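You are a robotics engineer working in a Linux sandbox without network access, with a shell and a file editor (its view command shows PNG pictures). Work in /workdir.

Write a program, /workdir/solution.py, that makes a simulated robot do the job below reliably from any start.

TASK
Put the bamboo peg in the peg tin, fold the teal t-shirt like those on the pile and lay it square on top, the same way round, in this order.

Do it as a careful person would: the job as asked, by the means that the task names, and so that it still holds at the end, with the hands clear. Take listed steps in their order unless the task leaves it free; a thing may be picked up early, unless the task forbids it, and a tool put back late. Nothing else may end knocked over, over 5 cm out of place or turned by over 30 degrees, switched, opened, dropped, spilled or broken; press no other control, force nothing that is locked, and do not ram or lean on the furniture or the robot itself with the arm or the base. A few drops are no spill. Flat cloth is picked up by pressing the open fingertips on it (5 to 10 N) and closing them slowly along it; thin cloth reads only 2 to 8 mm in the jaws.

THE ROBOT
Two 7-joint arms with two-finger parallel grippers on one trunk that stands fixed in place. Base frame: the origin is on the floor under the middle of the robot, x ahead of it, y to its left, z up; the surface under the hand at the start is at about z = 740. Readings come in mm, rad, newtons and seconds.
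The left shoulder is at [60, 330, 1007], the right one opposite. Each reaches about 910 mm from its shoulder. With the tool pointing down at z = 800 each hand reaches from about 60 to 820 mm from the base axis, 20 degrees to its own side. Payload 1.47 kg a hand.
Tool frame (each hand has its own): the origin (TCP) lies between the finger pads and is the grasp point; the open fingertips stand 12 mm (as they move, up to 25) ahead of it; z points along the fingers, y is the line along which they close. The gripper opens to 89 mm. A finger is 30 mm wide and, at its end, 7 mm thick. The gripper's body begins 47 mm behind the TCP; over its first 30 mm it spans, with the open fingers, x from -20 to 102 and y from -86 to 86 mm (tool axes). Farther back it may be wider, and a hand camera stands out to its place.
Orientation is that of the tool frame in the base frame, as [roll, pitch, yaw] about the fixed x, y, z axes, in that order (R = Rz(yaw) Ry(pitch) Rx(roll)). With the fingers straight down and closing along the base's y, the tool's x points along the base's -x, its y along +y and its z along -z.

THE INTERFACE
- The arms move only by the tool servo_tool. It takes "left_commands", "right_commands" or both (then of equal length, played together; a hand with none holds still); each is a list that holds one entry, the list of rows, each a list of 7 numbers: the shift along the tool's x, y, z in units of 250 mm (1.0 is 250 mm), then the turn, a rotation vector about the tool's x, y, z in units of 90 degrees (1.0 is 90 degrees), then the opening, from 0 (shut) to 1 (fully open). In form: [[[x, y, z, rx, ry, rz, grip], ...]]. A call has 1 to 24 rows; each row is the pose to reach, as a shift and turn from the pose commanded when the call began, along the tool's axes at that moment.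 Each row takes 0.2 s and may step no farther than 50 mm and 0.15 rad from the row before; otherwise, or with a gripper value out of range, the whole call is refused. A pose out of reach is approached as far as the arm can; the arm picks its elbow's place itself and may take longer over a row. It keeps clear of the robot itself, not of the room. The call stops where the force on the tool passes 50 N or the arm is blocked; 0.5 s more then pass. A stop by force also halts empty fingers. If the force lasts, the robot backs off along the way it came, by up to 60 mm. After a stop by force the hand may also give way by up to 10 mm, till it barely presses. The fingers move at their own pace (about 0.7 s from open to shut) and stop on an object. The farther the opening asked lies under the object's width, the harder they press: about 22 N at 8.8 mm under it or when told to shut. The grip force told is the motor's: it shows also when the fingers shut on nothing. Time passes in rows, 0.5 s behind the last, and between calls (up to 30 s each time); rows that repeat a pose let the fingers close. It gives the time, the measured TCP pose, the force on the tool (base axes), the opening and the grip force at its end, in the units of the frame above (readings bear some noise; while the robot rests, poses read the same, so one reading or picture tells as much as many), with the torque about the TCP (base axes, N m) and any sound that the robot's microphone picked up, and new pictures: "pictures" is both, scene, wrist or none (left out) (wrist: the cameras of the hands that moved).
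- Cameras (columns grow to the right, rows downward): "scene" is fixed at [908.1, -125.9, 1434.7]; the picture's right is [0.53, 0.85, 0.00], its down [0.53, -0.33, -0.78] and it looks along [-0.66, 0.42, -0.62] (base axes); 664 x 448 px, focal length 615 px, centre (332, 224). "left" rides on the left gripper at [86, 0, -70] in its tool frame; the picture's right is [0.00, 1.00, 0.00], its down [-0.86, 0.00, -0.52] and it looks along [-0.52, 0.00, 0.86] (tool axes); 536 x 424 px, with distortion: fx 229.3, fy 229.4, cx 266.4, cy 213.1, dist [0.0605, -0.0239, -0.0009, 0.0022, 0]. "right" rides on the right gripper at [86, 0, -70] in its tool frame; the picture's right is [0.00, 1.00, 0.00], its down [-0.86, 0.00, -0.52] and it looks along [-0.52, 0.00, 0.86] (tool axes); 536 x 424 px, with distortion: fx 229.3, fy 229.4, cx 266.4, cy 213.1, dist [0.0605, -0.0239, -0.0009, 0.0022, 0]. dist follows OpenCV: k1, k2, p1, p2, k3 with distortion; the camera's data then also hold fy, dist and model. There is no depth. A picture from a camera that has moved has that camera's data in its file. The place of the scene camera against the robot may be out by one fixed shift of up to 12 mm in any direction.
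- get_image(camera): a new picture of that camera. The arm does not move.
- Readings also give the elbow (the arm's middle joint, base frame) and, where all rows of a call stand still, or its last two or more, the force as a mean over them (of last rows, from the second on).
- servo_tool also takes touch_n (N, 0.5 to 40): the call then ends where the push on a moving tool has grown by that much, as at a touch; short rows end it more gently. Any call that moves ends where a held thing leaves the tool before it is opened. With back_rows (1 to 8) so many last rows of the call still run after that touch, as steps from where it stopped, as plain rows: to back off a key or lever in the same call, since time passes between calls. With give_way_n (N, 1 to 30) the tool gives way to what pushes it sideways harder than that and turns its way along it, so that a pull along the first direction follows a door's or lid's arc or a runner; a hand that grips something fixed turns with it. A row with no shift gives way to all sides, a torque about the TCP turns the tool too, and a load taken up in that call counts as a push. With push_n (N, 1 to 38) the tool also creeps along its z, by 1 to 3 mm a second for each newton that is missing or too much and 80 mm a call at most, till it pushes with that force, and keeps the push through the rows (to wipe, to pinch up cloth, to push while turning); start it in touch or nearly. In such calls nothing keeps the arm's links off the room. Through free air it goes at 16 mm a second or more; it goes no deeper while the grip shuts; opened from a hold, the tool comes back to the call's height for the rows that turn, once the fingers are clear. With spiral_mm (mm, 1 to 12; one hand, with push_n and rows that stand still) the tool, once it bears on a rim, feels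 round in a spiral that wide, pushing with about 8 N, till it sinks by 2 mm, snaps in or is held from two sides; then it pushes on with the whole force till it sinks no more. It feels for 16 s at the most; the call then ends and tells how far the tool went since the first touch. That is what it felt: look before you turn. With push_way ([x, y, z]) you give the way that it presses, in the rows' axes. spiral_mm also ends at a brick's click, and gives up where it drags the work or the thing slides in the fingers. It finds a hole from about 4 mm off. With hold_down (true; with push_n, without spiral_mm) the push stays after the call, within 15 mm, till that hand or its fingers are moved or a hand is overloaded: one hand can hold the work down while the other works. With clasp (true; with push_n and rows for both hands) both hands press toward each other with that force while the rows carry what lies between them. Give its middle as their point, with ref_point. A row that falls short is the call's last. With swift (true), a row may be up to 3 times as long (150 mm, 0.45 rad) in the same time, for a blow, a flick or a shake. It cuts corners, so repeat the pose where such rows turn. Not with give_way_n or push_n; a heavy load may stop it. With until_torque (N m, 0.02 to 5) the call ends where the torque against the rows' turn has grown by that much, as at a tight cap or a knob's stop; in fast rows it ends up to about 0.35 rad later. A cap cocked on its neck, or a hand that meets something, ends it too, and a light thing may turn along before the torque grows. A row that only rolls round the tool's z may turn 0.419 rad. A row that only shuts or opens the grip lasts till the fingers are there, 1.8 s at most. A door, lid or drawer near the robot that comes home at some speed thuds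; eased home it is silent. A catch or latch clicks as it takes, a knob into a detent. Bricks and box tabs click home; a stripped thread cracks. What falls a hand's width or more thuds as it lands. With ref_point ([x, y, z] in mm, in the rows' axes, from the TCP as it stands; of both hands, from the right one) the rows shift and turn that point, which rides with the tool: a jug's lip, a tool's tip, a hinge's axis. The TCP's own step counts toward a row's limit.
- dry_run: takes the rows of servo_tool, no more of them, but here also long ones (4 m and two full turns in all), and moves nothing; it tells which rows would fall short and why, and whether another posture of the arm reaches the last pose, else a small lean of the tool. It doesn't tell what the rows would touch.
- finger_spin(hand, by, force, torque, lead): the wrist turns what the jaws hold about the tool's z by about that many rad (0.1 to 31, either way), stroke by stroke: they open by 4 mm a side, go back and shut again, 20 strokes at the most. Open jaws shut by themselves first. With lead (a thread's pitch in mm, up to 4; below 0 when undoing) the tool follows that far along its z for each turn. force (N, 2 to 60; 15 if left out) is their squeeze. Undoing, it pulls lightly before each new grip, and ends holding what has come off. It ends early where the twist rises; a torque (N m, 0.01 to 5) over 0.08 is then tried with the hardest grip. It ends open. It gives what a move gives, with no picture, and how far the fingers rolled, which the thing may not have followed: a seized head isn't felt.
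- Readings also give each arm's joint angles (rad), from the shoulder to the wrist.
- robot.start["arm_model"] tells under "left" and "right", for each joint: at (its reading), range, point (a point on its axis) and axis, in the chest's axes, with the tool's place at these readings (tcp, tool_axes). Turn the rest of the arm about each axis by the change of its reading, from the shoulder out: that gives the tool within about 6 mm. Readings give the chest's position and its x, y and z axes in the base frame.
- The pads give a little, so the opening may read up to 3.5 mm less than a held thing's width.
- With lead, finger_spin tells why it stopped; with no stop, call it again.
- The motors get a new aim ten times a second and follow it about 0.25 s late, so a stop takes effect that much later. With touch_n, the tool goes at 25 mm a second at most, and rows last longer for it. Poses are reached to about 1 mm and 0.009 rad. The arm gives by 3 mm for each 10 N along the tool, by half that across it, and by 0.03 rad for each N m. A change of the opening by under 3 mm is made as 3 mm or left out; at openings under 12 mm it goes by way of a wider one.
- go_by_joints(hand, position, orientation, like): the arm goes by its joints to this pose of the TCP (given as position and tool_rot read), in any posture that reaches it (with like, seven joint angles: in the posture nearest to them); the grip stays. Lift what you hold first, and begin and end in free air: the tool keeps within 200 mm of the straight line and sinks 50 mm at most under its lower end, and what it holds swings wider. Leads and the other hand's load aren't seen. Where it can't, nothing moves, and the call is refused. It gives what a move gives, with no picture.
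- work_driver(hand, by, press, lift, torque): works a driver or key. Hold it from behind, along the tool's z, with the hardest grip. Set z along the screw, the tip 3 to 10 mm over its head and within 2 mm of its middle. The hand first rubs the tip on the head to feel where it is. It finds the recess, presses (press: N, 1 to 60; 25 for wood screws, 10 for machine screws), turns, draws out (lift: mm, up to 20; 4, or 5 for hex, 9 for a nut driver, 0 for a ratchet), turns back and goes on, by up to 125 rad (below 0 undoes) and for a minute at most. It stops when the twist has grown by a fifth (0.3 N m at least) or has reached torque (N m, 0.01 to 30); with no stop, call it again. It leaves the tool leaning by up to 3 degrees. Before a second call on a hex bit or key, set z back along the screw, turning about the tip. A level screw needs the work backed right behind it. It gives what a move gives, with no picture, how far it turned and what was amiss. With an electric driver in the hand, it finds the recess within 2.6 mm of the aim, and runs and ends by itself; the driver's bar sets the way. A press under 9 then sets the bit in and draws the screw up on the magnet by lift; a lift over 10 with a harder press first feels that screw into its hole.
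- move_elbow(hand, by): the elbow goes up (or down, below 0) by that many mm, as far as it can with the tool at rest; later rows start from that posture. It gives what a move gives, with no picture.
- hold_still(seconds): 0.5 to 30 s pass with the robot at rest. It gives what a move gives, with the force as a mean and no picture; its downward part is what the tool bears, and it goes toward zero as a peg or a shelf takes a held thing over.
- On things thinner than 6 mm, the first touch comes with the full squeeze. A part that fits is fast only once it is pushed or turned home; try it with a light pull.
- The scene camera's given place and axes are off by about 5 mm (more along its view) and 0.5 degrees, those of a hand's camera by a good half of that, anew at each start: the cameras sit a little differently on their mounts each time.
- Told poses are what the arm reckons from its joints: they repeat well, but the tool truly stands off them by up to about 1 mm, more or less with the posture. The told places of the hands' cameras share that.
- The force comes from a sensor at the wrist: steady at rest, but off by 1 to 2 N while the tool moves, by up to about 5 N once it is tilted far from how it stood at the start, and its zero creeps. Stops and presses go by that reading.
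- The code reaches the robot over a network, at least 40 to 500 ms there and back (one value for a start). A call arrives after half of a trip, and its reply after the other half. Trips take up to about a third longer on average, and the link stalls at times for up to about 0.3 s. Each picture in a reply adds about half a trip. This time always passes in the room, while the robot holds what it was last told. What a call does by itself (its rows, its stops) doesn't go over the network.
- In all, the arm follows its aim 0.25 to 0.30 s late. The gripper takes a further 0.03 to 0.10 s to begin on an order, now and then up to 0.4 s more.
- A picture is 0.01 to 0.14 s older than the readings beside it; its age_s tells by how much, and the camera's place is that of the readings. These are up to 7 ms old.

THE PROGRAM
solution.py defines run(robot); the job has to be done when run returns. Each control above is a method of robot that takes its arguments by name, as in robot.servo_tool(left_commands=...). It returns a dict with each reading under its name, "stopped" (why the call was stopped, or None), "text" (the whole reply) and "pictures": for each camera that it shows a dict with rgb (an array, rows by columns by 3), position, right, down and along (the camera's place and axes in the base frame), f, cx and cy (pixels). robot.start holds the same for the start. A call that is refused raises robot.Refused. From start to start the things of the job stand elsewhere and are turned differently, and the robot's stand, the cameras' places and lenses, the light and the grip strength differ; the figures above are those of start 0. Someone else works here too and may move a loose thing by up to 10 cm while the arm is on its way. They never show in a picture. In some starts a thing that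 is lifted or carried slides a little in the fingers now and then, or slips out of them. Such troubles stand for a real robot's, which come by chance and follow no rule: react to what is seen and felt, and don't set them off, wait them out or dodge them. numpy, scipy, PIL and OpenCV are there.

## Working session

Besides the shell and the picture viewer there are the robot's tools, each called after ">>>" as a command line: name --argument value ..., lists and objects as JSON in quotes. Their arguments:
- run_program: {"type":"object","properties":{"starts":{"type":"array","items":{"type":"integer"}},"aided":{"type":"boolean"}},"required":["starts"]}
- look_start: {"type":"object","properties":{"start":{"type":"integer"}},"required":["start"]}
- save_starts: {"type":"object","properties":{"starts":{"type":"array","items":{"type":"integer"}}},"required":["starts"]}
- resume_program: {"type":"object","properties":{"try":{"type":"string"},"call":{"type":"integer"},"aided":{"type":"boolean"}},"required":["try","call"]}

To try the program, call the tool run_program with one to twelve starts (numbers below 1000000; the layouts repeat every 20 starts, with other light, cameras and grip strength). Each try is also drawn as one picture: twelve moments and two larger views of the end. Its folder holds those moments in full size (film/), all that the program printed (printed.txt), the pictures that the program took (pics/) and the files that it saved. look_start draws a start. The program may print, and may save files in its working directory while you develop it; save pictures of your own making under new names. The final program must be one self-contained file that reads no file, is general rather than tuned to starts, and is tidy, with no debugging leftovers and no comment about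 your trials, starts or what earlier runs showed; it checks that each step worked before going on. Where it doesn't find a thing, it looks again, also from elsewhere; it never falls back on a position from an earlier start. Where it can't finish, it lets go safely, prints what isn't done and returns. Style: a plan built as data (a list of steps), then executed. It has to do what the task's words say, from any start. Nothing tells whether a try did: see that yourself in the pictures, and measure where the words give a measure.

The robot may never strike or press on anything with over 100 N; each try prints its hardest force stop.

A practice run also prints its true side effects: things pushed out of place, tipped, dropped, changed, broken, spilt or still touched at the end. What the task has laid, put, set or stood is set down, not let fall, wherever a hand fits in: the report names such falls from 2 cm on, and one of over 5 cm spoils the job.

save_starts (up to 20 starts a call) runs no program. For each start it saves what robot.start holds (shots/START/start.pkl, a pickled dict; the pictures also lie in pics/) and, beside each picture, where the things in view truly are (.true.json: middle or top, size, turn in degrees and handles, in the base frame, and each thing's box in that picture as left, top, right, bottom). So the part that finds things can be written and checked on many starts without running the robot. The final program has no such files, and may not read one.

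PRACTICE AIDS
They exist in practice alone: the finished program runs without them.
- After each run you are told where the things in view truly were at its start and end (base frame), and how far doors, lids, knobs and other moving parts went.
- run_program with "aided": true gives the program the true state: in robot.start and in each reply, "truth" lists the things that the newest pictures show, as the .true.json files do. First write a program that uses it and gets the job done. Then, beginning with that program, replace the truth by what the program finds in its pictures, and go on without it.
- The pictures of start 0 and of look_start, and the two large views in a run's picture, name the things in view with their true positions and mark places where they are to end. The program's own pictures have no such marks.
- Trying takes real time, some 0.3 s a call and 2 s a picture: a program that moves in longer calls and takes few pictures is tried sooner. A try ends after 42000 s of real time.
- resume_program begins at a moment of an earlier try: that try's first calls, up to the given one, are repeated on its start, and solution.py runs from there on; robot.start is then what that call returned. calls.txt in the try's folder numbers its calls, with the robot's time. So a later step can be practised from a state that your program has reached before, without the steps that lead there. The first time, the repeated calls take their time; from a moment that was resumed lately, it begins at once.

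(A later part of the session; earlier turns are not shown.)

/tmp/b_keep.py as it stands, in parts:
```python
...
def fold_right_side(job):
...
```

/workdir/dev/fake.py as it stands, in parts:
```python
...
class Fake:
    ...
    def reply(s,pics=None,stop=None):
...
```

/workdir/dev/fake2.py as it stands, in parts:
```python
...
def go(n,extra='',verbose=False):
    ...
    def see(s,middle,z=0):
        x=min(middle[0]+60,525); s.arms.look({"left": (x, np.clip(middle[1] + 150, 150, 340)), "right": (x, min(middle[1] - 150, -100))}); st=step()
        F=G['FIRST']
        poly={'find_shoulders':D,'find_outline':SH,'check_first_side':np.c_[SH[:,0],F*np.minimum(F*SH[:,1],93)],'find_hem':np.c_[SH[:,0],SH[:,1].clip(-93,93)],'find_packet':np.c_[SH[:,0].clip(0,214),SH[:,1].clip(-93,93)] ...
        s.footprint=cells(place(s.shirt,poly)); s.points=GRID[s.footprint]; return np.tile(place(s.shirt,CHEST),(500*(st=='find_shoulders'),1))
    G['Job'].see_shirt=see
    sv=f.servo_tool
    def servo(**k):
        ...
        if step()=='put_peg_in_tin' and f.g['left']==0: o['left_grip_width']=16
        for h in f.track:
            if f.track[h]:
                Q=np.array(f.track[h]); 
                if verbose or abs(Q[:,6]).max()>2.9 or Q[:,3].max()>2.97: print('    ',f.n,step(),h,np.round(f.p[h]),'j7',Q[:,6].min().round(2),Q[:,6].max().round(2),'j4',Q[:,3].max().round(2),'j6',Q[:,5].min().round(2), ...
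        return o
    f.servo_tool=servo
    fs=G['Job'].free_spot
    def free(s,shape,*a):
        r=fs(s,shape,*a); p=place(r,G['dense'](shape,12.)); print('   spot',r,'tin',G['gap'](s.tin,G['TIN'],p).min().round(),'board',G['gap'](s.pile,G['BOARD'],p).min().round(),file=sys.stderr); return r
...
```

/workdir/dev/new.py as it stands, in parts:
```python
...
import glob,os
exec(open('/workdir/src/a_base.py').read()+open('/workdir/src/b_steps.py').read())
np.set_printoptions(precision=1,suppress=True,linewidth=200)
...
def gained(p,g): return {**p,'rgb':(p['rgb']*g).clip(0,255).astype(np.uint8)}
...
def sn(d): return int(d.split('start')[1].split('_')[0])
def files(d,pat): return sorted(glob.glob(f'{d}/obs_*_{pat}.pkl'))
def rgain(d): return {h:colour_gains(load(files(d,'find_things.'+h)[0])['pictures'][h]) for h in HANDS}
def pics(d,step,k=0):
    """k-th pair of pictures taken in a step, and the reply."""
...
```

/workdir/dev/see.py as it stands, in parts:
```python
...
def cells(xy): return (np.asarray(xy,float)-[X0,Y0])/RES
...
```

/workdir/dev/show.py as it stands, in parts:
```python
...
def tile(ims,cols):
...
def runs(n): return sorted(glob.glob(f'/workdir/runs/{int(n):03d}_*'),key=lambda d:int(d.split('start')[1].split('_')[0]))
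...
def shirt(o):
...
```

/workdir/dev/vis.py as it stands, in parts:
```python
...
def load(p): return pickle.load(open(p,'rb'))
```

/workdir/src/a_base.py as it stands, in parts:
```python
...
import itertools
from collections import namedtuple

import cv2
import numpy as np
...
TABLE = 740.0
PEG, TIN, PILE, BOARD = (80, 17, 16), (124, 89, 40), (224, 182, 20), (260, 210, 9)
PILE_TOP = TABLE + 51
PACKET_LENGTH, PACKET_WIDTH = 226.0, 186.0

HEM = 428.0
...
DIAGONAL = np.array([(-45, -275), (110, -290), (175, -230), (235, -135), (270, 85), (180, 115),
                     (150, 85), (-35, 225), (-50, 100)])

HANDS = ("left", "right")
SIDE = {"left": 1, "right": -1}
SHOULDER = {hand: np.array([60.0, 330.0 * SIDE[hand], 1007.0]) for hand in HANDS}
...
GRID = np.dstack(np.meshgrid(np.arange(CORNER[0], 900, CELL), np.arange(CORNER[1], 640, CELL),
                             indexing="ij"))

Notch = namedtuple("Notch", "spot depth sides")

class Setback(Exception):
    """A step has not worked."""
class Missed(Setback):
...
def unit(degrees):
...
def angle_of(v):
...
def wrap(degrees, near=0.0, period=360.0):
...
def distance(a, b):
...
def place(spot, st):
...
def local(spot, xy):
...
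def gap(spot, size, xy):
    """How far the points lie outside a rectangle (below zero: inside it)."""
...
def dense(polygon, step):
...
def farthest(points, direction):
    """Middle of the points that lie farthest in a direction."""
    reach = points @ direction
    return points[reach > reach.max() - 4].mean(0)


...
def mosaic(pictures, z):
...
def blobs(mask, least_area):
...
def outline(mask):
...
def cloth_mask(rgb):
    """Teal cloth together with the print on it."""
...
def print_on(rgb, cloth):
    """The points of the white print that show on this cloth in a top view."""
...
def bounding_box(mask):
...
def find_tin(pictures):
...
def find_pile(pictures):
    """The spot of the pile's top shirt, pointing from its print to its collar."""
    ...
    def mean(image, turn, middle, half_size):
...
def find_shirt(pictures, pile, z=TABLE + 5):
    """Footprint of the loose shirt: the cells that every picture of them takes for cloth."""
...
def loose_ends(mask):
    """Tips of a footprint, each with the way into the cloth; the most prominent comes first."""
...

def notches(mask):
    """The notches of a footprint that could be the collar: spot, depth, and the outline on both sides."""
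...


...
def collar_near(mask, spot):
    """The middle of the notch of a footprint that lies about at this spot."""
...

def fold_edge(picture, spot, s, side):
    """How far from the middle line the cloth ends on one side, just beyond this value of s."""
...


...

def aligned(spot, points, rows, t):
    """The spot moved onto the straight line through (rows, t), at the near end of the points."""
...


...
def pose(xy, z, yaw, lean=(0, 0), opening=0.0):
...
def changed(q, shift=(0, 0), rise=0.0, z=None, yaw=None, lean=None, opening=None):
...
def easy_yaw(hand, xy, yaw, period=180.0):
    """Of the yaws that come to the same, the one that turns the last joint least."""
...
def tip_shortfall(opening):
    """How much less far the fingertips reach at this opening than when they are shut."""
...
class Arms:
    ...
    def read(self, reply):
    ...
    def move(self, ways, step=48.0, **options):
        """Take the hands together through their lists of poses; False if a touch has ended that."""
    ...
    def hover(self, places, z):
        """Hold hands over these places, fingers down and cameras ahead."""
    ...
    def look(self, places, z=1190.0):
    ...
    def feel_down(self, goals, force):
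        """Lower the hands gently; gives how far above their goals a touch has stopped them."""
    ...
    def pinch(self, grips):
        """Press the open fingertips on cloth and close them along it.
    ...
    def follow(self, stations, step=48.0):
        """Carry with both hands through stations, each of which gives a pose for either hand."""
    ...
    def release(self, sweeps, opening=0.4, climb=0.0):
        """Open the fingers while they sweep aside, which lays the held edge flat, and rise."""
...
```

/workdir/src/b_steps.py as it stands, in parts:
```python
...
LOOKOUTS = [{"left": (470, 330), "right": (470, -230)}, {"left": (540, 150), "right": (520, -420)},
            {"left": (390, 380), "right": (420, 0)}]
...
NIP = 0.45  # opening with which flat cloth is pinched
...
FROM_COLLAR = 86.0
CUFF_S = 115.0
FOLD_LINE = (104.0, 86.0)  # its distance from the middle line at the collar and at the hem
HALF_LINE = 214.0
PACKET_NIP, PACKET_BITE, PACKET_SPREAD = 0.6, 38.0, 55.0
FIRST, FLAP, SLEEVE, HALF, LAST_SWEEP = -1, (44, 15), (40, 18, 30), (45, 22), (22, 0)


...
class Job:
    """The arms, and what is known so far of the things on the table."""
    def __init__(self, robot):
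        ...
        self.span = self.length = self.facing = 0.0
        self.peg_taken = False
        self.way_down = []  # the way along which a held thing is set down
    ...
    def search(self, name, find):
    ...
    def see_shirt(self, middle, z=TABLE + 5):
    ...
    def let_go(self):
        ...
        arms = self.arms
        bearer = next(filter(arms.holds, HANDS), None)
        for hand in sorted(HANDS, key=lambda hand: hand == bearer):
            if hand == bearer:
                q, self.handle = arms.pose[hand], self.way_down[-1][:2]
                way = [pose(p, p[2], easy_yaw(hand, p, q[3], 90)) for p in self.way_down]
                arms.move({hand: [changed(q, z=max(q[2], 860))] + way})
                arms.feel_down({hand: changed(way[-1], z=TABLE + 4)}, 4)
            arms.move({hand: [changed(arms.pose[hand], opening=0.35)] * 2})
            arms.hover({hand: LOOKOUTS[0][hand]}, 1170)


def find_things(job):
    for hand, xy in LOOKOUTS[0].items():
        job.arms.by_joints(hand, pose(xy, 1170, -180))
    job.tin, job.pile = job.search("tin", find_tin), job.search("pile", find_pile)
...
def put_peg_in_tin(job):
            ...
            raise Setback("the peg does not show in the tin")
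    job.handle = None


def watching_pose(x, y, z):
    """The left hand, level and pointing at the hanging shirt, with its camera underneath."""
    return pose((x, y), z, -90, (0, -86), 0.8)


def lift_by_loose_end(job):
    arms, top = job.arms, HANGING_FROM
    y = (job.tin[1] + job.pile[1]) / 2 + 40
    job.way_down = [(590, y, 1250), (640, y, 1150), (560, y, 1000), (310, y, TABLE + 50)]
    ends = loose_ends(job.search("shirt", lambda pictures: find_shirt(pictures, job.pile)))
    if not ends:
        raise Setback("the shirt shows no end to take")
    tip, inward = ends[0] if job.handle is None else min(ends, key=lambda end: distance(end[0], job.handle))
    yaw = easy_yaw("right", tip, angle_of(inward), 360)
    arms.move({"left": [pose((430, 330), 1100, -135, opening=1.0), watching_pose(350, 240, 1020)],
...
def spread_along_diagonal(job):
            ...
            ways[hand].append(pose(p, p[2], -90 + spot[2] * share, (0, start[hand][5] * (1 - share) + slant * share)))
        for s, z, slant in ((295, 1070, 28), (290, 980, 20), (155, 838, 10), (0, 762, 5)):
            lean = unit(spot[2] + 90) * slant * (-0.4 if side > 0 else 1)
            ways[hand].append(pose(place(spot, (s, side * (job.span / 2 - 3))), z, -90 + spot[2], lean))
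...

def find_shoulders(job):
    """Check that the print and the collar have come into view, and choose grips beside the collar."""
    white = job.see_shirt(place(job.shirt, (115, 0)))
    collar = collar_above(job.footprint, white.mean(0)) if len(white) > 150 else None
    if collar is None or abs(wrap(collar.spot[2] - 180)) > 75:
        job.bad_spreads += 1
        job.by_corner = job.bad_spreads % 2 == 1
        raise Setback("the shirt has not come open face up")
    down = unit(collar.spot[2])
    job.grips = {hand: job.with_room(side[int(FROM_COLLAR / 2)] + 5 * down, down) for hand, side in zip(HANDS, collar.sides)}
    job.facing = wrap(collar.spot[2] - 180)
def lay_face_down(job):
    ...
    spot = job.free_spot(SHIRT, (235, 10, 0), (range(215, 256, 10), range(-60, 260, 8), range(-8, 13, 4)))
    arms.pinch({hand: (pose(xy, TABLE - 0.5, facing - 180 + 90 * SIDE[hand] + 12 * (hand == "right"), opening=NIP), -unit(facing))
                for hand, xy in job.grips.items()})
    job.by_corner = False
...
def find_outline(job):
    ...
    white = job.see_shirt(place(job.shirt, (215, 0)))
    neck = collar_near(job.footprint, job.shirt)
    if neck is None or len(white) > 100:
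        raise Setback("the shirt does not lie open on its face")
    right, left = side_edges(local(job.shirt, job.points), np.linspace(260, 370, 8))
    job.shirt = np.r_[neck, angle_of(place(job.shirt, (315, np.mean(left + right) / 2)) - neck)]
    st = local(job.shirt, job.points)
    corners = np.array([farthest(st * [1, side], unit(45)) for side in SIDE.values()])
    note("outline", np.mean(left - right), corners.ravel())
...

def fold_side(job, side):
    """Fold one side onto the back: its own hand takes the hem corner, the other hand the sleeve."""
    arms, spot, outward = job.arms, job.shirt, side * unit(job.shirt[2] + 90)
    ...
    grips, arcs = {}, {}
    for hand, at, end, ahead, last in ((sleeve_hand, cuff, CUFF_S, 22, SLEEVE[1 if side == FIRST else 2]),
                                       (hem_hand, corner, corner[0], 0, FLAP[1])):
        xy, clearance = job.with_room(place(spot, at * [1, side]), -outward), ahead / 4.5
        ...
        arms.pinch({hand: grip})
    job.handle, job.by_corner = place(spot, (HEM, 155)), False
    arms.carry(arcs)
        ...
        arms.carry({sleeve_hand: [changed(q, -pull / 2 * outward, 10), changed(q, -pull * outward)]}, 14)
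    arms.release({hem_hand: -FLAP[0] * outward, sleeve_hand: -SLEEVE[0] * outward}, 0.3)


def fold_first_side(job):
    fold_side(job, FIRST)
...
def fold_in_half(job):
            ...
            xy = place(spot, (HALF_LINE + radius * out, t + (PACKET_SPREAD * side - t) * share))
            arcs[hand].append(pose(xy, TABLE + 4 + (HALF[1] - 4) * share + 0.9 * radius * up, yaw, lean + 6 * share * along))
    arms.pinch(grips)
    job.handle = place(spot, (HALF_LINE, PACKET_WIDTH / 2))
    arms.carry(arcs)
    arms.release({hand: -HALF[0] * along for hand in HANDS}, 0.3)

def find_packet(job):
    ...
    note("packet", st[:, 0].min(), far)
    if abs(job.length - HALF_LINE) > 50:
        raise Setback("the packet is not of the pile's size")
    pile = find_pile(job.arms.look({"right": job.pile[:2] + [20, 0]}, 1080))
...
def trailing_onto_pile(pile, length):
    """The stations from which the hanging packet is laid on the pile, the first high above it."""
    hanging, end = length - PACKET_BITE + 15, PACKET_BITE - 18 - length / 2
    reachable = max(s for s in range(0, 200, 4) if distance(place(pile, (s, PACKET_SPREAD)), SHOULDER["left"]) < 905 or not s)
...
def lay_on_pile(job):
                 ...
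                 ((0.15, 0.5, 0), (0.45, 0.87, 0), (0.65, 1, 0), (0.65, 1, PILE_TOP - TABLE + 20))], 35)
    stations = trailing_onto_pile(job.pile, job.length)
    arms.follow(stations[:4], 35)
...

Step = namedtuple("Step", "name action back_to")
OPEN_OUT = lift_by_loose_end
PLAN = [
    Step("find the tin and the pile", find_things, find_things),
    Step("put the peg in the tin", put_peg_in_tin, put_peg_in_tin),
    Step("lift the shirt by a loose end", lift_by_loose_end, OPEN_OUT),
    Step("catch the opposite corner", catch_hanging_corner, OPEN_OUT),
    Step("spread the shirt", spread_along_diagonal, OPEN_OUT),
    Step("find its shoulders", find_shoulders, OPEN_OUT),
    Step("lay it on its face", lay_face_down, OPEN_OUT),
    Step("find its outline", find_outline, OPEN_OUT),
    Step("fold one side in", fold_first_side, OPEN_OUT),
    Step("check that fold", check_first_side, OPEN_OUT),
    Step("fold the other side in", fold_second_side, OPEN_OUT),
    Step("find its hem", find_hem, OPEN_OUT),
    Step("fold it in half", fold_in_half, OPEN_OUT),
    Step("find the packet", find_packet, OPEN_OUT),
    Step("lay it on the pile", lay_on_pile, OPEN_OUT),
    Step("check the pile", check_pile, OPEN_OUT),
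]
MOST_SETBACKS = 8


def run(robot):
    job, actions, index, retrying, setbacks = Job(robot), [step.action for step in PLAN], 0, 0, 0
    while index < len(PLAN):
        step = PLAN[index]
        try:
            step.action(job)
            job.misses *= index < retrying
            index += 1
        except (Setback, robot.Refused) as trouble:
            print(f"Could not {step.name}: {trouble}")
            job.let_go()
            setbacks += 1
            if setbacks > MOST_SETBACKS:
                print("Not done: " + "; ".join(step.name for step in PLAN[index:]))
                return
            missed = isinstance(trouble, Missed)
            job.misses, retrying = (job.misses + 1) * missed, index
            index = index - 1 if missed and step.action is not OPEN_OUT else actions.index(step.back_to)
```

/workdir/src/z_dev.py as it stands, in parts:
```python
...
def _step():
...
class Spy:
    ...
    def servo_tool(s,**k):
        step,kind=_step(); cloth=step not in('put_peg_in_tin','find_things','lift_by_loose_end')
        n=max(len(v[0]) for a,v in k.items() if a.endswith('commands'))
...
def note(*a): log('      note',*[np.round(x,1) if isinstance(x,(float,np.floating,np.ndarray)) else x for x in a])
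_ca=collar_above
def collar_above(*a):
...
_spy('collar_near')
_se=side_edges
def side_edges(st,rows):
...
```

View /workdir/v/a.jpg

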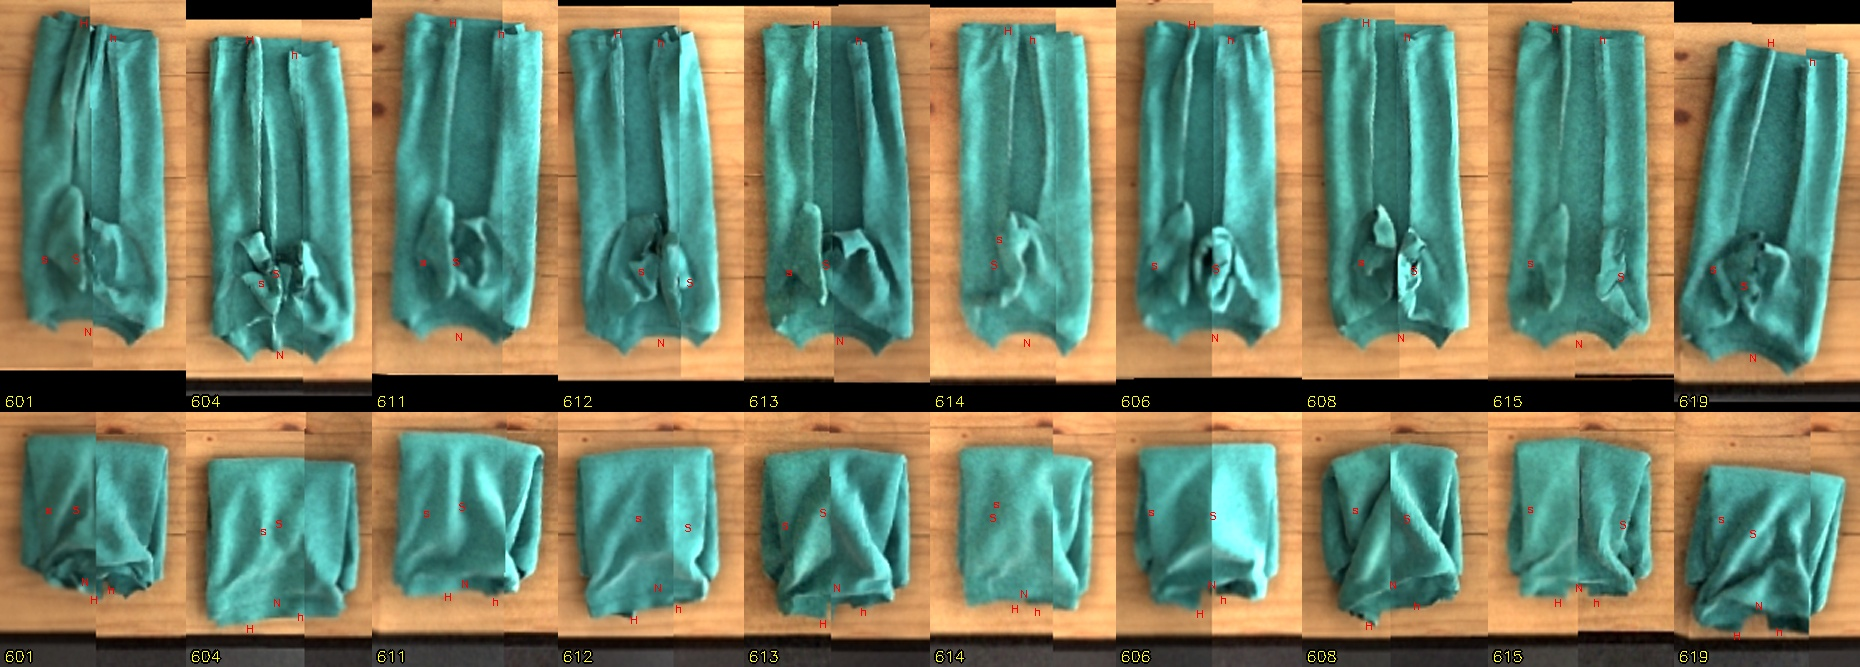

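```bash
cd /workdir; cp src/a_base.py src/a_base_017.bak; cp src/b_steps.py src/b_steps_017.bak; python3 - <<'EOF'
def sub(s,a,b):
    assert s.count(a)==1,(s.count(a),a); return s.replace(a,b)
def cut(s,a,b,new):
    i=s.index(a); j=s.index(b,i); return s[:i]+new+s[j:]
s=open('src/a_base.py').read()
s=sub(s,"from collections import namedtuple\n","from collections import namedtuple\nfrom contextlib import suppress\n")
s=sub(s,"(150, 85), (-35, 225), (-50, 100)])","(150, 85), (10, 200), (20, 250), (-10, 265), (-35, 235), (-50, 100)])")
s=sub(s,'Notch = namedtuple("Notch", "spot depth sides")','Notch = namedtuple("Notch", "spot sides")')
s=sub(s,'''    reach = points @ direction
''','''    if not len(points):
        raise Setback("the shirt does not lie as it should")
    reach = points @ direction
''')
s=cut(s,"def notches(mask):","def fold_edge(",'''def find_collar(mask, expected):
    """The notch of the collar's size that a footprint has about at this spot, with the outline on both its sides."""
    edge, found = dense(outline(mask), 2.0), []
    hull = np.sort(cv2.convexHull(edge.astype(np.float32), returnPoints=False)[:, 0])
    for first, last in zip(hull, np.roll(hull, -1)):
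        loop, count = np.roll(edge, -first, axis=0), (last - first) % len(edge)
        chord = loop[count] - loop[0]
        spot = np.r_[loop[0] + chord / 2, wrap(angle_of(chord) + 90, expected[2], 180)]
        depth = local(spot, loop[:count + 1])[:, 0].max()
        if 60 < np.linalg.norm(chord) < 130 and depth > 5 and abs(spot[2] - expected[2]) < 25:
            found.append(Notch(spot, sorted([loop[::-1], loop[count:]], key=lambda side: local(spot, side[0])[1])))
    near = [notch for notch in found if distance(notch.spot, expected) < 45]
    return min(near, key=lambda notch: distance(notch.spot, expected), default=None)


''')
s=sub(s,'''def aligned(spot''','''def as_wide_as_the_pile(right, left):
    """Whether two edges lie the right way apart, with nothing sticking out of either."""
    bulge = max(edge.max() - np.percentile(edge, 70) for edge in (-right, left))
    return abs(np.median(left - right) - PACKET_WIDTH) < 24 and bulge < 16


def aligned(spot''')
s=sub(s,"PACKET_LENGTH, PACKET_WIDTH = 226.0, 186.0","PACKET_WIDTH = 186.0")
open('src/a_base.py','w').write(s)

s=open('src/b_steps.py').read()
s=sub(s,"HALF_LINE = 214.0","HALF_LINE = 220.0")
s=sub(s,"FIRST, FLAP, SLEEVE, HALF, LAST_SWEEP = -1, (44, 15), (40, 18, 30), (45, 22), (22, 0)\n","PATS = (1.0, (50, -30))\n")
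s=sub(s,"self.peg_taken = False","self.peg_taken = self.on_pile = False")
s=cut(s,"        bearer = next(filter(arms.holds","def find_things",'''        bearer = next(filter(arms.holds, HANDS), None)
        for hand in sorted(HANDS, key=lambda hand: hand == bearer):
            with suppress(Setback, arms.robot.Refused):
                if hand == bearer:
                    q, self.handle = arms.pose[hand], self.way_down[-1][:2]
                    way = [pose(p, p[2], easy_yaw(hand, p, q[3], 90)) for p in self.way_down]
                    arms.move({hand: [changed(q, z=max(q[2], 860))] + way})
                    arms.feel_down({hand: changed(way[-1], z=TABLE + 4)}, 4)
            with suppress(Setback, arms.robot.Refused):
                arms.move({hand: [changed(arms.pose[hand], opening=0.35)] * 2})
                arms.hover({hand: LOOKOUTS[0][hand]}, 1170)


''')
s=sub(s,'''    job.handle = None


def watching_pose''','''    job.handle = None
    job.arms.hover(LOOKOUTS[0], 1170)


def make_ready(job):
    """Take the shirt off the pile if it is there, and see whether the tin or the pile has been moved."""
    if job.on_pile:
        with suppress(Missed):
            job.arms.pinch({"right": (pose(job.pile, PILE_TOP + 5, job.pile[2] - 180, opening=PACKET_NIP), (0, 0))})
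        job.let_go()
        job.on_pile = False
    pictures = job.arms.look(LOOKOUTS[0], 1170)
    tin, pile = find_tin(pictures), find_pile(pictures)
    job.tin, job.pile = job.tin if tin is None else tin, job.pile if pile is None else pile


def watching_pose''')
s=sub(s,'''    ends = loose_ends(job.search("shirt", lambda pictures: find_shirt(pictures, job.pile)))
''','''    ends = loose_ends(job.search("shirt", lambda pictures: find_shirt(pictures, job.pile)))
    ends = [(tip, inward) for tip, inward in ends if tip[1] < 170 and distance(tip, SHOULDER["right"]) < 740]
''')
s=sub(s,'''        for s, z, slant in ((295, 1070, 28), (290, 980, 20), (155, 838, 10), (0, 762, 5)):
''','''        last_stretch = TABLE + TIN[2] + 32 if hand == "left" else 767  # the left hand may pass over the tin
        for s, z, slant in ((295, 1070, 28), (290, 980, 20), (155, 838, 10), (10, last_stretch, 5), (0, 762, 5)):
''')
s=cut(s,"def find_shoulders(job):","    down = unit(collar.spot[2])",'''def find_shoulders(job):
    """Check that the collar has come into view on the right, and choose grips beside it."""
    spot = job.shirt
    job.see_shirt(place(spot, (115, 0)))
    collar, mirrored = (find_collar(job.footprint, np.r_[place(spot, (200, 177 * side)), spot[2] - 146 * side]) for side in (-1, 1))
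    if collar is None:
        job.bad_spreads += 1
        job.by_corner = mirrored is None and job.bad_spreads % 2 == 1
        raise Setback("the collar has not come into view")
''')
s=sub(s,'''    arms.pinch({hand: (pose(xy, TABLE - 0.5, facing - 180 + 90 * SIDE[hand] + 12 * (hand == "right"), opening=NIP), -unit(facing))
''','''    arms.pinch({hand: (pose(xy, TABLE - 0.5, facing - 180 + 90 * SIDE[hand] + 12 * (hand == "right"), opening=NIP), -unit(facing))
''')
s=cut(s,"    neck = collar_near(job.footprint, job.shirt)\n    if neck is None or len","    right, left = side_edges(local(job.shirt, job.points), np.linspace(260",'''    if len(white) > 100:
        job.handle, job.by_corner = place(job.shirt, FAR_CORNER), False
        raise Setback("the shirt lies face up")
    collar = find_collar(job.footprint, job.shirt)
    if collar is None:
        raise Setback("the shirt does not lie open")
    neck = collar.spot[:2]
''')
s=sub(s,"CUFF_S = 115.0\n","CUFF_S = 115.0\nFAR_CORNER = (HEM, -155.0)\n")
s=sub(s,'def fold_side(job, side):\n    """Fold one side onto the back: its own hand takes the hem corner, the other hand the sleeve."""',
 'def fold_side(job, side, sleeve_height):\n    """Fold one side onto the back: its own hand takes the hem corner, the other hand the sleeve."""')
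s=sub(s,'''    for hand, at, end, ahead, last in ((sleeve_hand, cuff, CUFF_S, 22, SLEEVE[1 if side == FIRST else 2]),
                                       (hem_hand, corner, corner[0], 0, FLAP[1])):''','''    for hand, at, end, ahead, last in ((sleeve_hand, cuff, CUFF_S, 22, sleeve_height), (hem_hand, corner, corner[0], 0, 16)):''')
s=sub(s,"job.handle, job.by_corner = place(spot, (HEM, 155)), False","job.handle, job.by_corner = place(spot, FAR_CORNER), False")
s=sub(s,"{hem_hand: -FLAP[0] * outward, sleeve_hand: -SLEEVE[0] * outward}","{hem_hand: -44 * outward, sleeve_hand: -40 * outward}")
s=cut(s,"def fold_first_side(job):","    st = local(job.shirt, job.points)\n    middle = side_edges",'''def fold_right_side(job):
    fold_side(job, SIDE["right"], 17)


def check_right_side(job):
    """Check that the fold has stayed, and follow the collar if it has slid."""
    job.see_shirt(place(job.shirt, (215, 0)))
    collar = find_collar(job.footprint, job.shirt)
    if collar is not None:
        job.shirt = np.r_[collar.spot[:2], angle_of(place(job.shirt, (HEM, 0)) - collar.spot[:2])]
    right, _ = side_edges(local(job.shirt, job.points), np.linspace(60, 380, 24))
    if -right.min() > PACKET_WIDTH / 2 + 35:
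        raise Setback("the side has not stayed folded")


def fold_left_side(job):
    fold_side(job, SIDE["left"], 28)


def find_hem(job):
    """Check that the shirt is now a straight strip, and choose grips on its hem."""
    job.see_shirt(place(job.shirt, (215, 0)), TABLE + 8)
    st = local(job.shirt, job.points)
    rows = np.linspace(st[:, 0].min() + 45, st[:, 0].max() - 35, 24)
    right, left = side_edges(st, rows)
    if not as_wide_as_the_pile(right, left):
        raise Setback("the sides are not folded in evenly")
    job.shirt = aligned(job.shirt, job.points, rows[:14], (left + right)[:14] / 2)
''')
s=sub(s,"TABLE + 4 + (HALF[1] - 4) * share + 0.9","TABLE + 4 + 20 * share + 0.9")
s=sub(s,"    job.handle = place(spot, (HALF_LINE, PACKET_WIDTH / 2))\n","")
s=sub(s,"-HALF[0] * along","-45 * along")
s=sub(s,'''    if abs(job.length - HALF_LINE) > 50:
''','''    if not (192 < job.length < 242 and st[:, 0].min() > -32 and as_wide_as_the_pile(right, left)):
''')
s=sub(s,"PACKET_BITE - 18 - length / 2","PACKET_BITE - 7 - length / 2")
s=cut(s,"    stations = trailing_onto_pile(job.pile, job.length)","Step = namedtuple",'''    stations, job.on_pile = trailing_onto_pile(job.pile, job.length), True
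    arms.follow(stations[:4], 35)
    arms.follow(stations[4:], 35)
    arms.release({hand: -45 * unit(job.pile[2]) for hand in HANDS}, 0.5, 14)


def pat_flat(job):
    arms = job.arms
    arms.hover({"left": LOOKOUTS[0]["left"], "right": job.pile[:2]}, 940)
    for s in PATS[1]:
        q = pose(place(job.pile, (s, 0)), PILE_TOP + 55, job.pile[2] - 180, opening=PATS[0])
        arms.move({"right": [q]})
        arms.feel_down({"right": changed(q, z=PILE_TOP + 8 - tip_shortfall(q[6]))}, 6)
        arms.move({"right": [q]})


def check_pile(job):
    """Check that the cloth keeps within the pile's edges and that the print lies over the pile's."""
    rgb = mosaic(job.arms.look({"right": job.pile[:2] + [20, 0]}, 1080), PILE_TOP + 16)[0]
    stack = max(blobs(cloth_mask(rgb), 25000), key=np.sum, default=None)
    if stack is None or gap(job.pile, PILE, GRID[stack]).max() > 27:
        raise Setback("the shirt does not lie square on the pile")
    white = print_on(rgb, stack)
    note("pile", gap(job.pile, PILE, GRID[stack]).max(), len(white), local(job.pile, white.mean(0)))
    if len(white) < 400 or distance(white.mean(0), place(job.pile, (-45, 3))) > 27:
        raise Setback("the shirt does not lie like those under it")


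''')
s=s[:s.index("Step = namedtuple")]+'''Step = namedtuple("Step", "name action back_to")
PLAN = [
    Step("find the tin and the pile", find_things, find_things),
    Step("put the peg in the tin", put_peg_in_tin, put_peg_in_tin),
    Step("make ready for the shirt", make_ready, make_ready),
    Step("lift the shirt by a loose end", lift_by_loose_end, make_ready),
    Step("catch the opposite corner", catch_hanging_corner, make_ready),
    Step("spread the shirt", spread_along_diagonal, make_ready),
    Step("find its shoulders", find_shoulders, make_ready),
    Step("lay it on its face", lay_face_down, make_ready),
    Step("find its outline", find_outline, make_ready),
    Step("fold its right side in", fold_right_side, make_ready),
    Step("check that fold", check_right_side, make_ready),
    Step("fold its left side in", fold_left_side, make_ready),
    Step("find its hem", find_hem, make_ready),
    Step("fold it in half", fold_in_half, make_ready),
    Step("find the packet", find_packet, make_ready),
    Step("lay it on the pile", lay_on_pile, make_ready),
    Step("pat it flat", pat_flat, check_pile),
    Step("check the pile", check_pile, make_ready),
    Step("see that the peg is still in the tin", keep_peg_in_tin, keep_peg_in_tin),
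]
MOST_SETBACKS, LATEST_RETRY = 12, 900.0


def run(robot):
    job, actions, index, retrying, setbacks = Job(robot), [step.action for step in PLAN], 0, 0, 0
    while index < len(PLAN):
        step = PLAN[index]
        try:
            step.action(job)
            job.misses *= index < retrying
            index += 1
        except (Setback, robot.Refused) as trouble:
            print(f"Could not {step.name}: {trouble}")
            job.let_go()
            setbacks += 1
            if setbacks > MOST_SETBACKS or job.arms.reply["time"] > LATEST_RETRY:
                print("Not done: " + "; ".join(step.name for step in PLAN[index:]))
                return
            missed = isinstance(trouble, Missed)
            job.misses, retrying = (job.misses + 1) * missed, index
            index = index - 1 if missed else actions.index(step.back_to)
'''
s=sub(s,"Step = namedtuple",'''def keep_peg_in_tin(job):
    put_peg_in_tin(job)


Step = namedtuple''')
open('src/b_steps.py','w').write(s)

s=open('src/z_dev.py').read()
s=cut(s,"_ca=collar_above","_se=side_edges",'''_fc=find_collar
def find_collar(*a):
    r=_fc(*a); log('      collar',None if r is None else r.spot); return r
''')
s=sub(s,"cloth=step not in('put_peg_in_tin','find_things','lift_by_loose_end')","cloth=step not in('put_peg_in_tin','keep_peg_in_tin','find_things','lift_by_loose_end')")
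open('src/z_dev.py','w').write(s)
EOF
python3 - <<'EOF'
exec(open('/workdir/dev/new.py').read())
import re
# collar finder, strip/packet tests and the verdict on stored pictures
for n in (15,16,17):
  for d in runs(n):
    if not os.path.exists(d+'/log.txt'): continue
    L=open(d+'/log.txt').read(); G=rgain(d); out=[sn(d)]
    pile=find_pile([gained(load(files(d,'find_things.'+h)[0])['pictures'][h],G[h]) for h in HANDS])
    spots=[np.array(m.split(),float) for m in re.findall(r'spot \[([^\]]*)\] tin[^\n]*\n\d+ \[spread',L)]
    for k in range(len(files(d,'find_shoulders.right'))):
        o,P=pics(d,'find_shoulders',k); m=find_shirt(P,pile); sp=spots[min(k,len(spots)-1)]
        c=[find_collar(m,np.r_[place(sp,(200,177*s)),sp[2]-146*s]) for s in(-1,1)]
        out.append(('D',None if c[0] is None else (round(distance(c[0].spot,shirt(o)['neck'])),round(wrap(c[0].spot[2]-180))),c[1] is not None))
    for st,z in(('find_hem',748),('find_packet',752)):
        o,P=pics(d,st,0)
        if len(P)<2: continue
        m=find_shirt(P,pile,z); pts=GRID[m]; b=bounding_box(m); b[2]=wrap(b[2],0,90); q=local(b,pts)
        r,l=side_edges(q,np.linspace(q[:,0].min()+45,q[:,0].max()-(35 if st=='find_hem' else 25),24))
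        out.append((st[5:8],round(np.median(l-r)),round(max(e.max()-np.percentile(e,70) for e in(-r,l))),bool(as_wide_as_the_pile(r,l))))
    F=files(d,'check_pile.right')
    if F:
        p=gained(load(F[0])['pictures']['right'],G['right']); pl=find_pile([gained(load(files(d,'find_packet.right')[-1])['pictures']['right'],G['right'])])
        rgb=mosaic([p],PILE_TOP+16)[0]; stack=max(blobs(cloth_mask(rgb),25000),key=np.sum); w=print_on(rgb,stack)
        out.append(('end',round(gap(pl,PILE,GRID[stack]).max()),len(w),local(pl,w.mean(0)).round().tolist()))
    print(*out)
EOF
```

```text
400 ('D', (7, -29), False) ('hem', 245, 6, False) ('pac', 248, 4, False) ('end', 35, 650, [-26.0, -2.0])
403 ('D', (11, -26), False) ('hem', 174, 5, True) ('pac', 181, 2, True) ('end', 12, 699, [-36.0, 12.0])
404 ('D', (11, -41), False) ('hem', 202, 2, True) ('pac', 209, 2, True) ('end', 19, 719, [-26.0, -2.0])
405 ('D', (9, -39), False) ('hem', 173, 6, True) ('pac', 168, 3, True) ('end', 11, 754, [-45.0, -3.0])
409 ('D', (12, -31), False) ('hem', 209, 6, True) ('pac', 230, 2, False) ('end', 30, 479, [-48.0, 13.0])
410 ('D', None, False)
411 ('D', (5, -32), False) ('hem', 226, 9, False) ('pac', 250, 5, False) ('end', 38, 588, [-24.0, -0.0])
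413 ('D', (6, -33), False) ('hem', 193, 5, True)
416 ('D', (11, -34), False) ('hem', 195, 2, True) ('pac', 210, 0, False) ('end', 21, 677, [-33.0, 8.0])
417 ('D', (3, -34), False) ('hem', 212, 3, False) ('pac', 213, 11, False) ('end', 29, 730, [-43.0, 14.0])
418 ('D', (6, -30), False) ('hem', 180, 2, True) ('pac', 173, 6, True) ('end', 31, 773, [-46.0, 7.0])
419 ('D', (5, -48), False) ('hem', 186, 2, True) ('pac', 192, 2, True) ('end', 24, 647, [-35.0, -7.0])
500 ('D', (8, -33), False) ('hem', 171, 5, True) ('pac', 173, 6, True) ('end', 34, 699, [-23.0, 25.0])
503
504 ('D', (9, -38), False)
505 ('D', (7, -28), False) ('hem', 150, 11, False) ('pac', 151, 5, False) ('end', 19, 838, [-23.0, 16.0])
509 ('D', (11, -37), False) ('hem', 164, 7, True) ('pac', 163, 12, True) ('end', 28, 720, [-2.0, 45.0])
510 ('D', (6, -34), False) ('hem', 168, 2, True) ('pac', 166, 2, True) ('end', 17, 714, [-38.0, 16.0])
511 ('D', (9, -33), False) ('hem', 122, 4, False)
513
516 ('D', (7, -29), False)
517 ('D', (3, -32), False)
518 ('D', (6, -36), False) ('hem', 187, 5, True) ('pac', 188, 5, True) ('end', 25, 828, [-8.0, 18.0])
519 ('D', (8, -54), False) ('hem', 128, 9, False) ('pac', 138, 4, False) ('end', 14, 695, [-53.0, -18.0])
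601 ('D', (11, -31), False) ('hem', 178, 2, True) ('pac', 178, 5, True) ('end', 11, 686, [-47.0, 9.0])
602 ('D', (10, -30), False) ('D', (11, -27), False)
604 ('D', (12, -47), False) ('hem', 180, 3, True) ('pac', 194, 2, True) ('end', 9, 613, [-55.0, 8.0])
606 ('D', (7, -44), False) ('hem', 176, 4, True) ('pac', 182, 2, True) ('end', 7, 692, [-56.0, -4.0])
607
608 ('D', (9, -39), False) ('hem', 176, 4, True) ('pac', 178, 2, True) ('end', 7, 700, [-61.0, 1.0])
611 ('D', (10, -38), False) ('hem', 183, 2, True) ('pac', 185, 3, True) ('end', 9, 690, [-58.0, 5.0])
612 ('D', (9, -54), False) ('hem', 176, 3, True) ('pac', 184, 1, True) ('end', 8, 629, [-59.0, 6.0])
613 ('D', (8, -39), False) ('hem', 181, 3, True) ('pac', 182, 2, True) ('end', 10, 762, [-62.0, 0.0])
614 ('D', (8, -38), False) ('hem', 170, 2, True) ('pac', 172, 2, True) ('end', 10, 737, [-60.0, 4.0])
615 ('D', (10, -29), False) ('hem', 176, 6, True) ('pac', 184, 2, True)
619 ('D', (2, -52), False) ('hem', 183, 2, True) ('pac', 189, 2, True) ('end', 18, 717, [-67.0, -0.0])
```

```bash
cd /workdir; python3 - <<'EOF'
s=open('src/b_steps.py').read()
s=s.replace('''def keep_peg_in_tin(job):
    put_peg_in_tin(job)


''','')
s=s.replace('Step = namedtuple("Step", "name action back_to")','# After a setback the plan goes on at the step named third, or else tries the same step again.\nStep = namedtuple("Step", "name action go_to", defaults=[None])')
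s=s.replace('find_things, find_things)','find_things)').replace('put_peg_in_tin, put_peg_in_tin)','put_peg_in_tin)').replace('make_ready, make_ready)','make_ready)').replace('keep_peg_in_tin, keep_peg_in_tin)','put_peg_in_tin)')
s=s.replace("            index = index - 1 if missed else actions.index(step.back_to)\n","            if missed:\n                index -= 1\n            elif step.go_to:\n                index = actions.index(step.go_to)\n")
open('src/b_steps.py','w').write(s)
s=open('dev/fake2.py').read()
s=s.replace("        F=G['FIRST']\n","        F=-1\n").replace("'check_first_side'","'check_right_side'").replace("clip(0,214)","clip(0,214)")
s=s.replace("    G['Job'].see_shirt=see\n","    G['Job'].see_shirt=see; G['mosaic']=lambda *a:(None,None); G['cloth_mask']=lambda *a:cells(G['rectangle'](pile,G['PILE'])); G['print_on']=lambda *a:np.tile(place(pile,(-45,3)),(500,1))\n")
s=s.replace("        return o\n    f.servo_tool","""        for h in f.track:
            for q in f.track[h]:
                p,R,_,_=f.K[h].fk(q); tip=p+24.5*R[:,2]
                for nm,sp,sz,top in (('tin',l['tin'],G['TIN'],780),('pile',pile,G['PILE'],791)):
                    g=G['gap'](sp,sz,tip[:2])
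                    if g<30 and tip[2]<top+12 and step() not in('put_peg_in_tin','pat_flat'): print('   NEAR',nm,step(),h,round(g),np.round(tip),file=sys.stderr)
        return o
    f.servo_tool""")
open('dev/fake2.py','w').write(s)
EOF
for n in $(seq 700 719); do python3 dev/fake2.py $n 2>&1 | grep -v "j7" | awk '!/close call/ || $4+0<0 || substr($4,2)+0<122' | cut -c1-150 | tr '\n' '|' | tr -s ' '; echo; done
```

```text
start 700| spot [370. 80. 0.] tin 102.0 board 36.0| spot [235. 12. 0.] tin 207.0 board 47.0| time 191 calls 83|
start 701| spot [370. 50. 0.] tin 71.0 board 100.0| spot [235. 12. 0.] tin 101.0 board 143.0| time 195 calls 83|
start 702| spot [370. 130. 5.] tin 19.0 board 38.0| spot [235. 20. 0.] tin 110.0 board 36.0| time 195 calls 83|
start 703| spot [370. 50. 0.] tin 50.0 board 104.0| spot [235. 12. 0.] tin 71.0 board 141.0| time 196 calls 83|
start 704| spot [270. 210. -10.] tin 5.0 board 21.0| spot [215. 116. 0.] tin 25.0 board 26.0| close call 64 [121, 4, 23, 23] [219. 169. 868.] [211. 58. 868.]| time 194 calls 84|
start 705| spot [370. 90. 0.] tin 73.0 board 31.0| spot [235. 12. 0.] tin 159.0 board 80.0| time 191 calls 83|
start 706| spot [270. 140. -10.] tin 23.0 board 31.0| spot [235. 60. 0.] tin 25.0 board 37.0| close call 39 [121, 0, 15, 15] [ 510. 210. 1214.] [ 510. -100. 1214.]| time 190 calls 83|
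start 707| spot [370. 110. 5.] tin 31.0 board 39.0| spot [235. 12. 0.] tin 130.0 board 43.0| time 193 calls 83|
start 708| spot [370. 20. 0.] tin 24.0 board 86.0| spot [235. 4. 0.] tin 27.0 board 143.0| time 193 calls 83|
start 709| spot [370. 90. 0.] tin 77.0 board 30.0| spot [235. 12. 0.] tin 179.0 board 66.0| time 189 calls 83|
start 710| spot [370. 60. 0.] tin 24.0 board 31.0| spot [235. 12. 0.] tin 125.0 board 92.0| time 194 calls 83|
start 711| spot [290. 250. -5.] tin 28.0 board 28.0| spot [235. 164. 0.] tin 55.0 board 32.0| time 192 calls 83|
start 712| spot [290. 240. -15.] tin 19.0 board 33.0| spot [235. 140. 0.] tin 32.0 board 34.0| time 193 calls 83|
start 713| spot [290. 50. 0.] tin 25.0 board 35.0| spot [235. -12. 0.] tin 28.0 board 65.0| time 194 calls 83|
start 714| spot [290. 220. -5.] tin 21.0 board 37.0| spot [235. 132. 0.] tin 30.0 board 37.0| time 198 calls 84|
start 715| spot [370. 50. 0.] tin 35.0 board 95.0| spot [235. 12. 0.] tin 49.0 board 133.0| time 194 calls 83|
start 716| spot [370. 110. 0.] tin 49.0 board 35.0| spot [235. 28. 0.] tin 139.0 board 30.0| time 193 calls 83|
start 717| spot [370. 60. 5.] tin 34.0 board 34.0| spot [235. 12. 0.] tin 108.0 board 78.0| time 189 calls 83|
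start 718| spot [370. 50. 0.] tin 40.0 board 108.0| spot [235. 12. 0.] tin 115.0 board 177.0| time 195 calls 83|
start 719| spot [270. 250. -20.] tin -2.0 board 24.0| spot [215. 172. -8.] tin -5.0 board 24.0| time 198 calls 84|
```

```bash
cd /workdir; cat > src/v018.py <<'EOF'
RETRIES=99; LATEST_RETRY=620.
PATS={700:(1.0,(50,-30)),702:(0.6,(45,0,-45)),703:(1.0,(45,0,-45)),705:(0.4,(40,-5,-50)),707:(0.6,(45,0,-45)),709:(1.0,(30,-15,-60)),710:(0.75,(40,-5,-50))}.get(START,(1.0,(50,-30)))
FORCE={715:find_hem,716:find_hem,717:check_right_side,718:find_outline}.get(START,check_pile)
log(PATS,FORCE.__name__)
_once=[]
def forced(job):
    if not _once: _once.append(1); raise Setback('forced')
def enough(job):
    if _once: raise RuntimeError('enough')
def before_pat(job): job.arms.look({"left":(470,330),"right": job.pile[:2] + [20, 0]}, 1080)
def _after(f,g): PLAN.insert([s.action for s in PLAN].index(f)+1,Step(g.__name__,g,make_ready))
_after(FORCE,forced); _after(find_outline,enough); _after(lay_on_pile,before_pat)
_sv=Spy.servo_tool; _cnt={}
def _slipping(s,**k):
    step,kind=_step(); _cnt[step,kind]=_cnt.get((step,kind),0)+1
    if (START,step,kind,_cnt[step,kind]) in ((700,'put_peg_in_tin','carry',2),(724,'lay_on_pile','carry',2)):
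        for g in (0.45,0): _sv(s,left_commands=[[[0,0,0,0,0,0,g]]*2])
        if START==724: _once.append(1)
    return _sv(s,**k)
Spy.servo_tool=_slipping
EOF
cat src/a_base.py src/b_steps.py src/z_dev.py src/v018.py > solution.py; mkdir -p /tmp/x/000_start700; cd /tmp/x/000_start700; python3 -c "
import runpy; g=runpy.run_path('/workdir/solution.py'); print([s.action.__name__ for s in g['PLAN']])"; python3 -m pyflakes /workdir/solution.py 2>&1 | head
```

```text
['find_things', 'put_peg_in_tin', 'make_ready', 'lift_by_loose_end', 'catch_hanging_corner', 'spread_along_diagonal', 'find_shoulders', 'lay_face_down', 'find_outline', 'enough', 'fold_right_side', 'check_right_side', 'fold_left_side', 'find_hem', 'fold_in_half', 'find_packet', 'lay_on_pile', 'before_pat', 'pat_flat', 'check_pile', 'forced', 'put_peg_in_tin']
python3.13: No module named pyflakes
```

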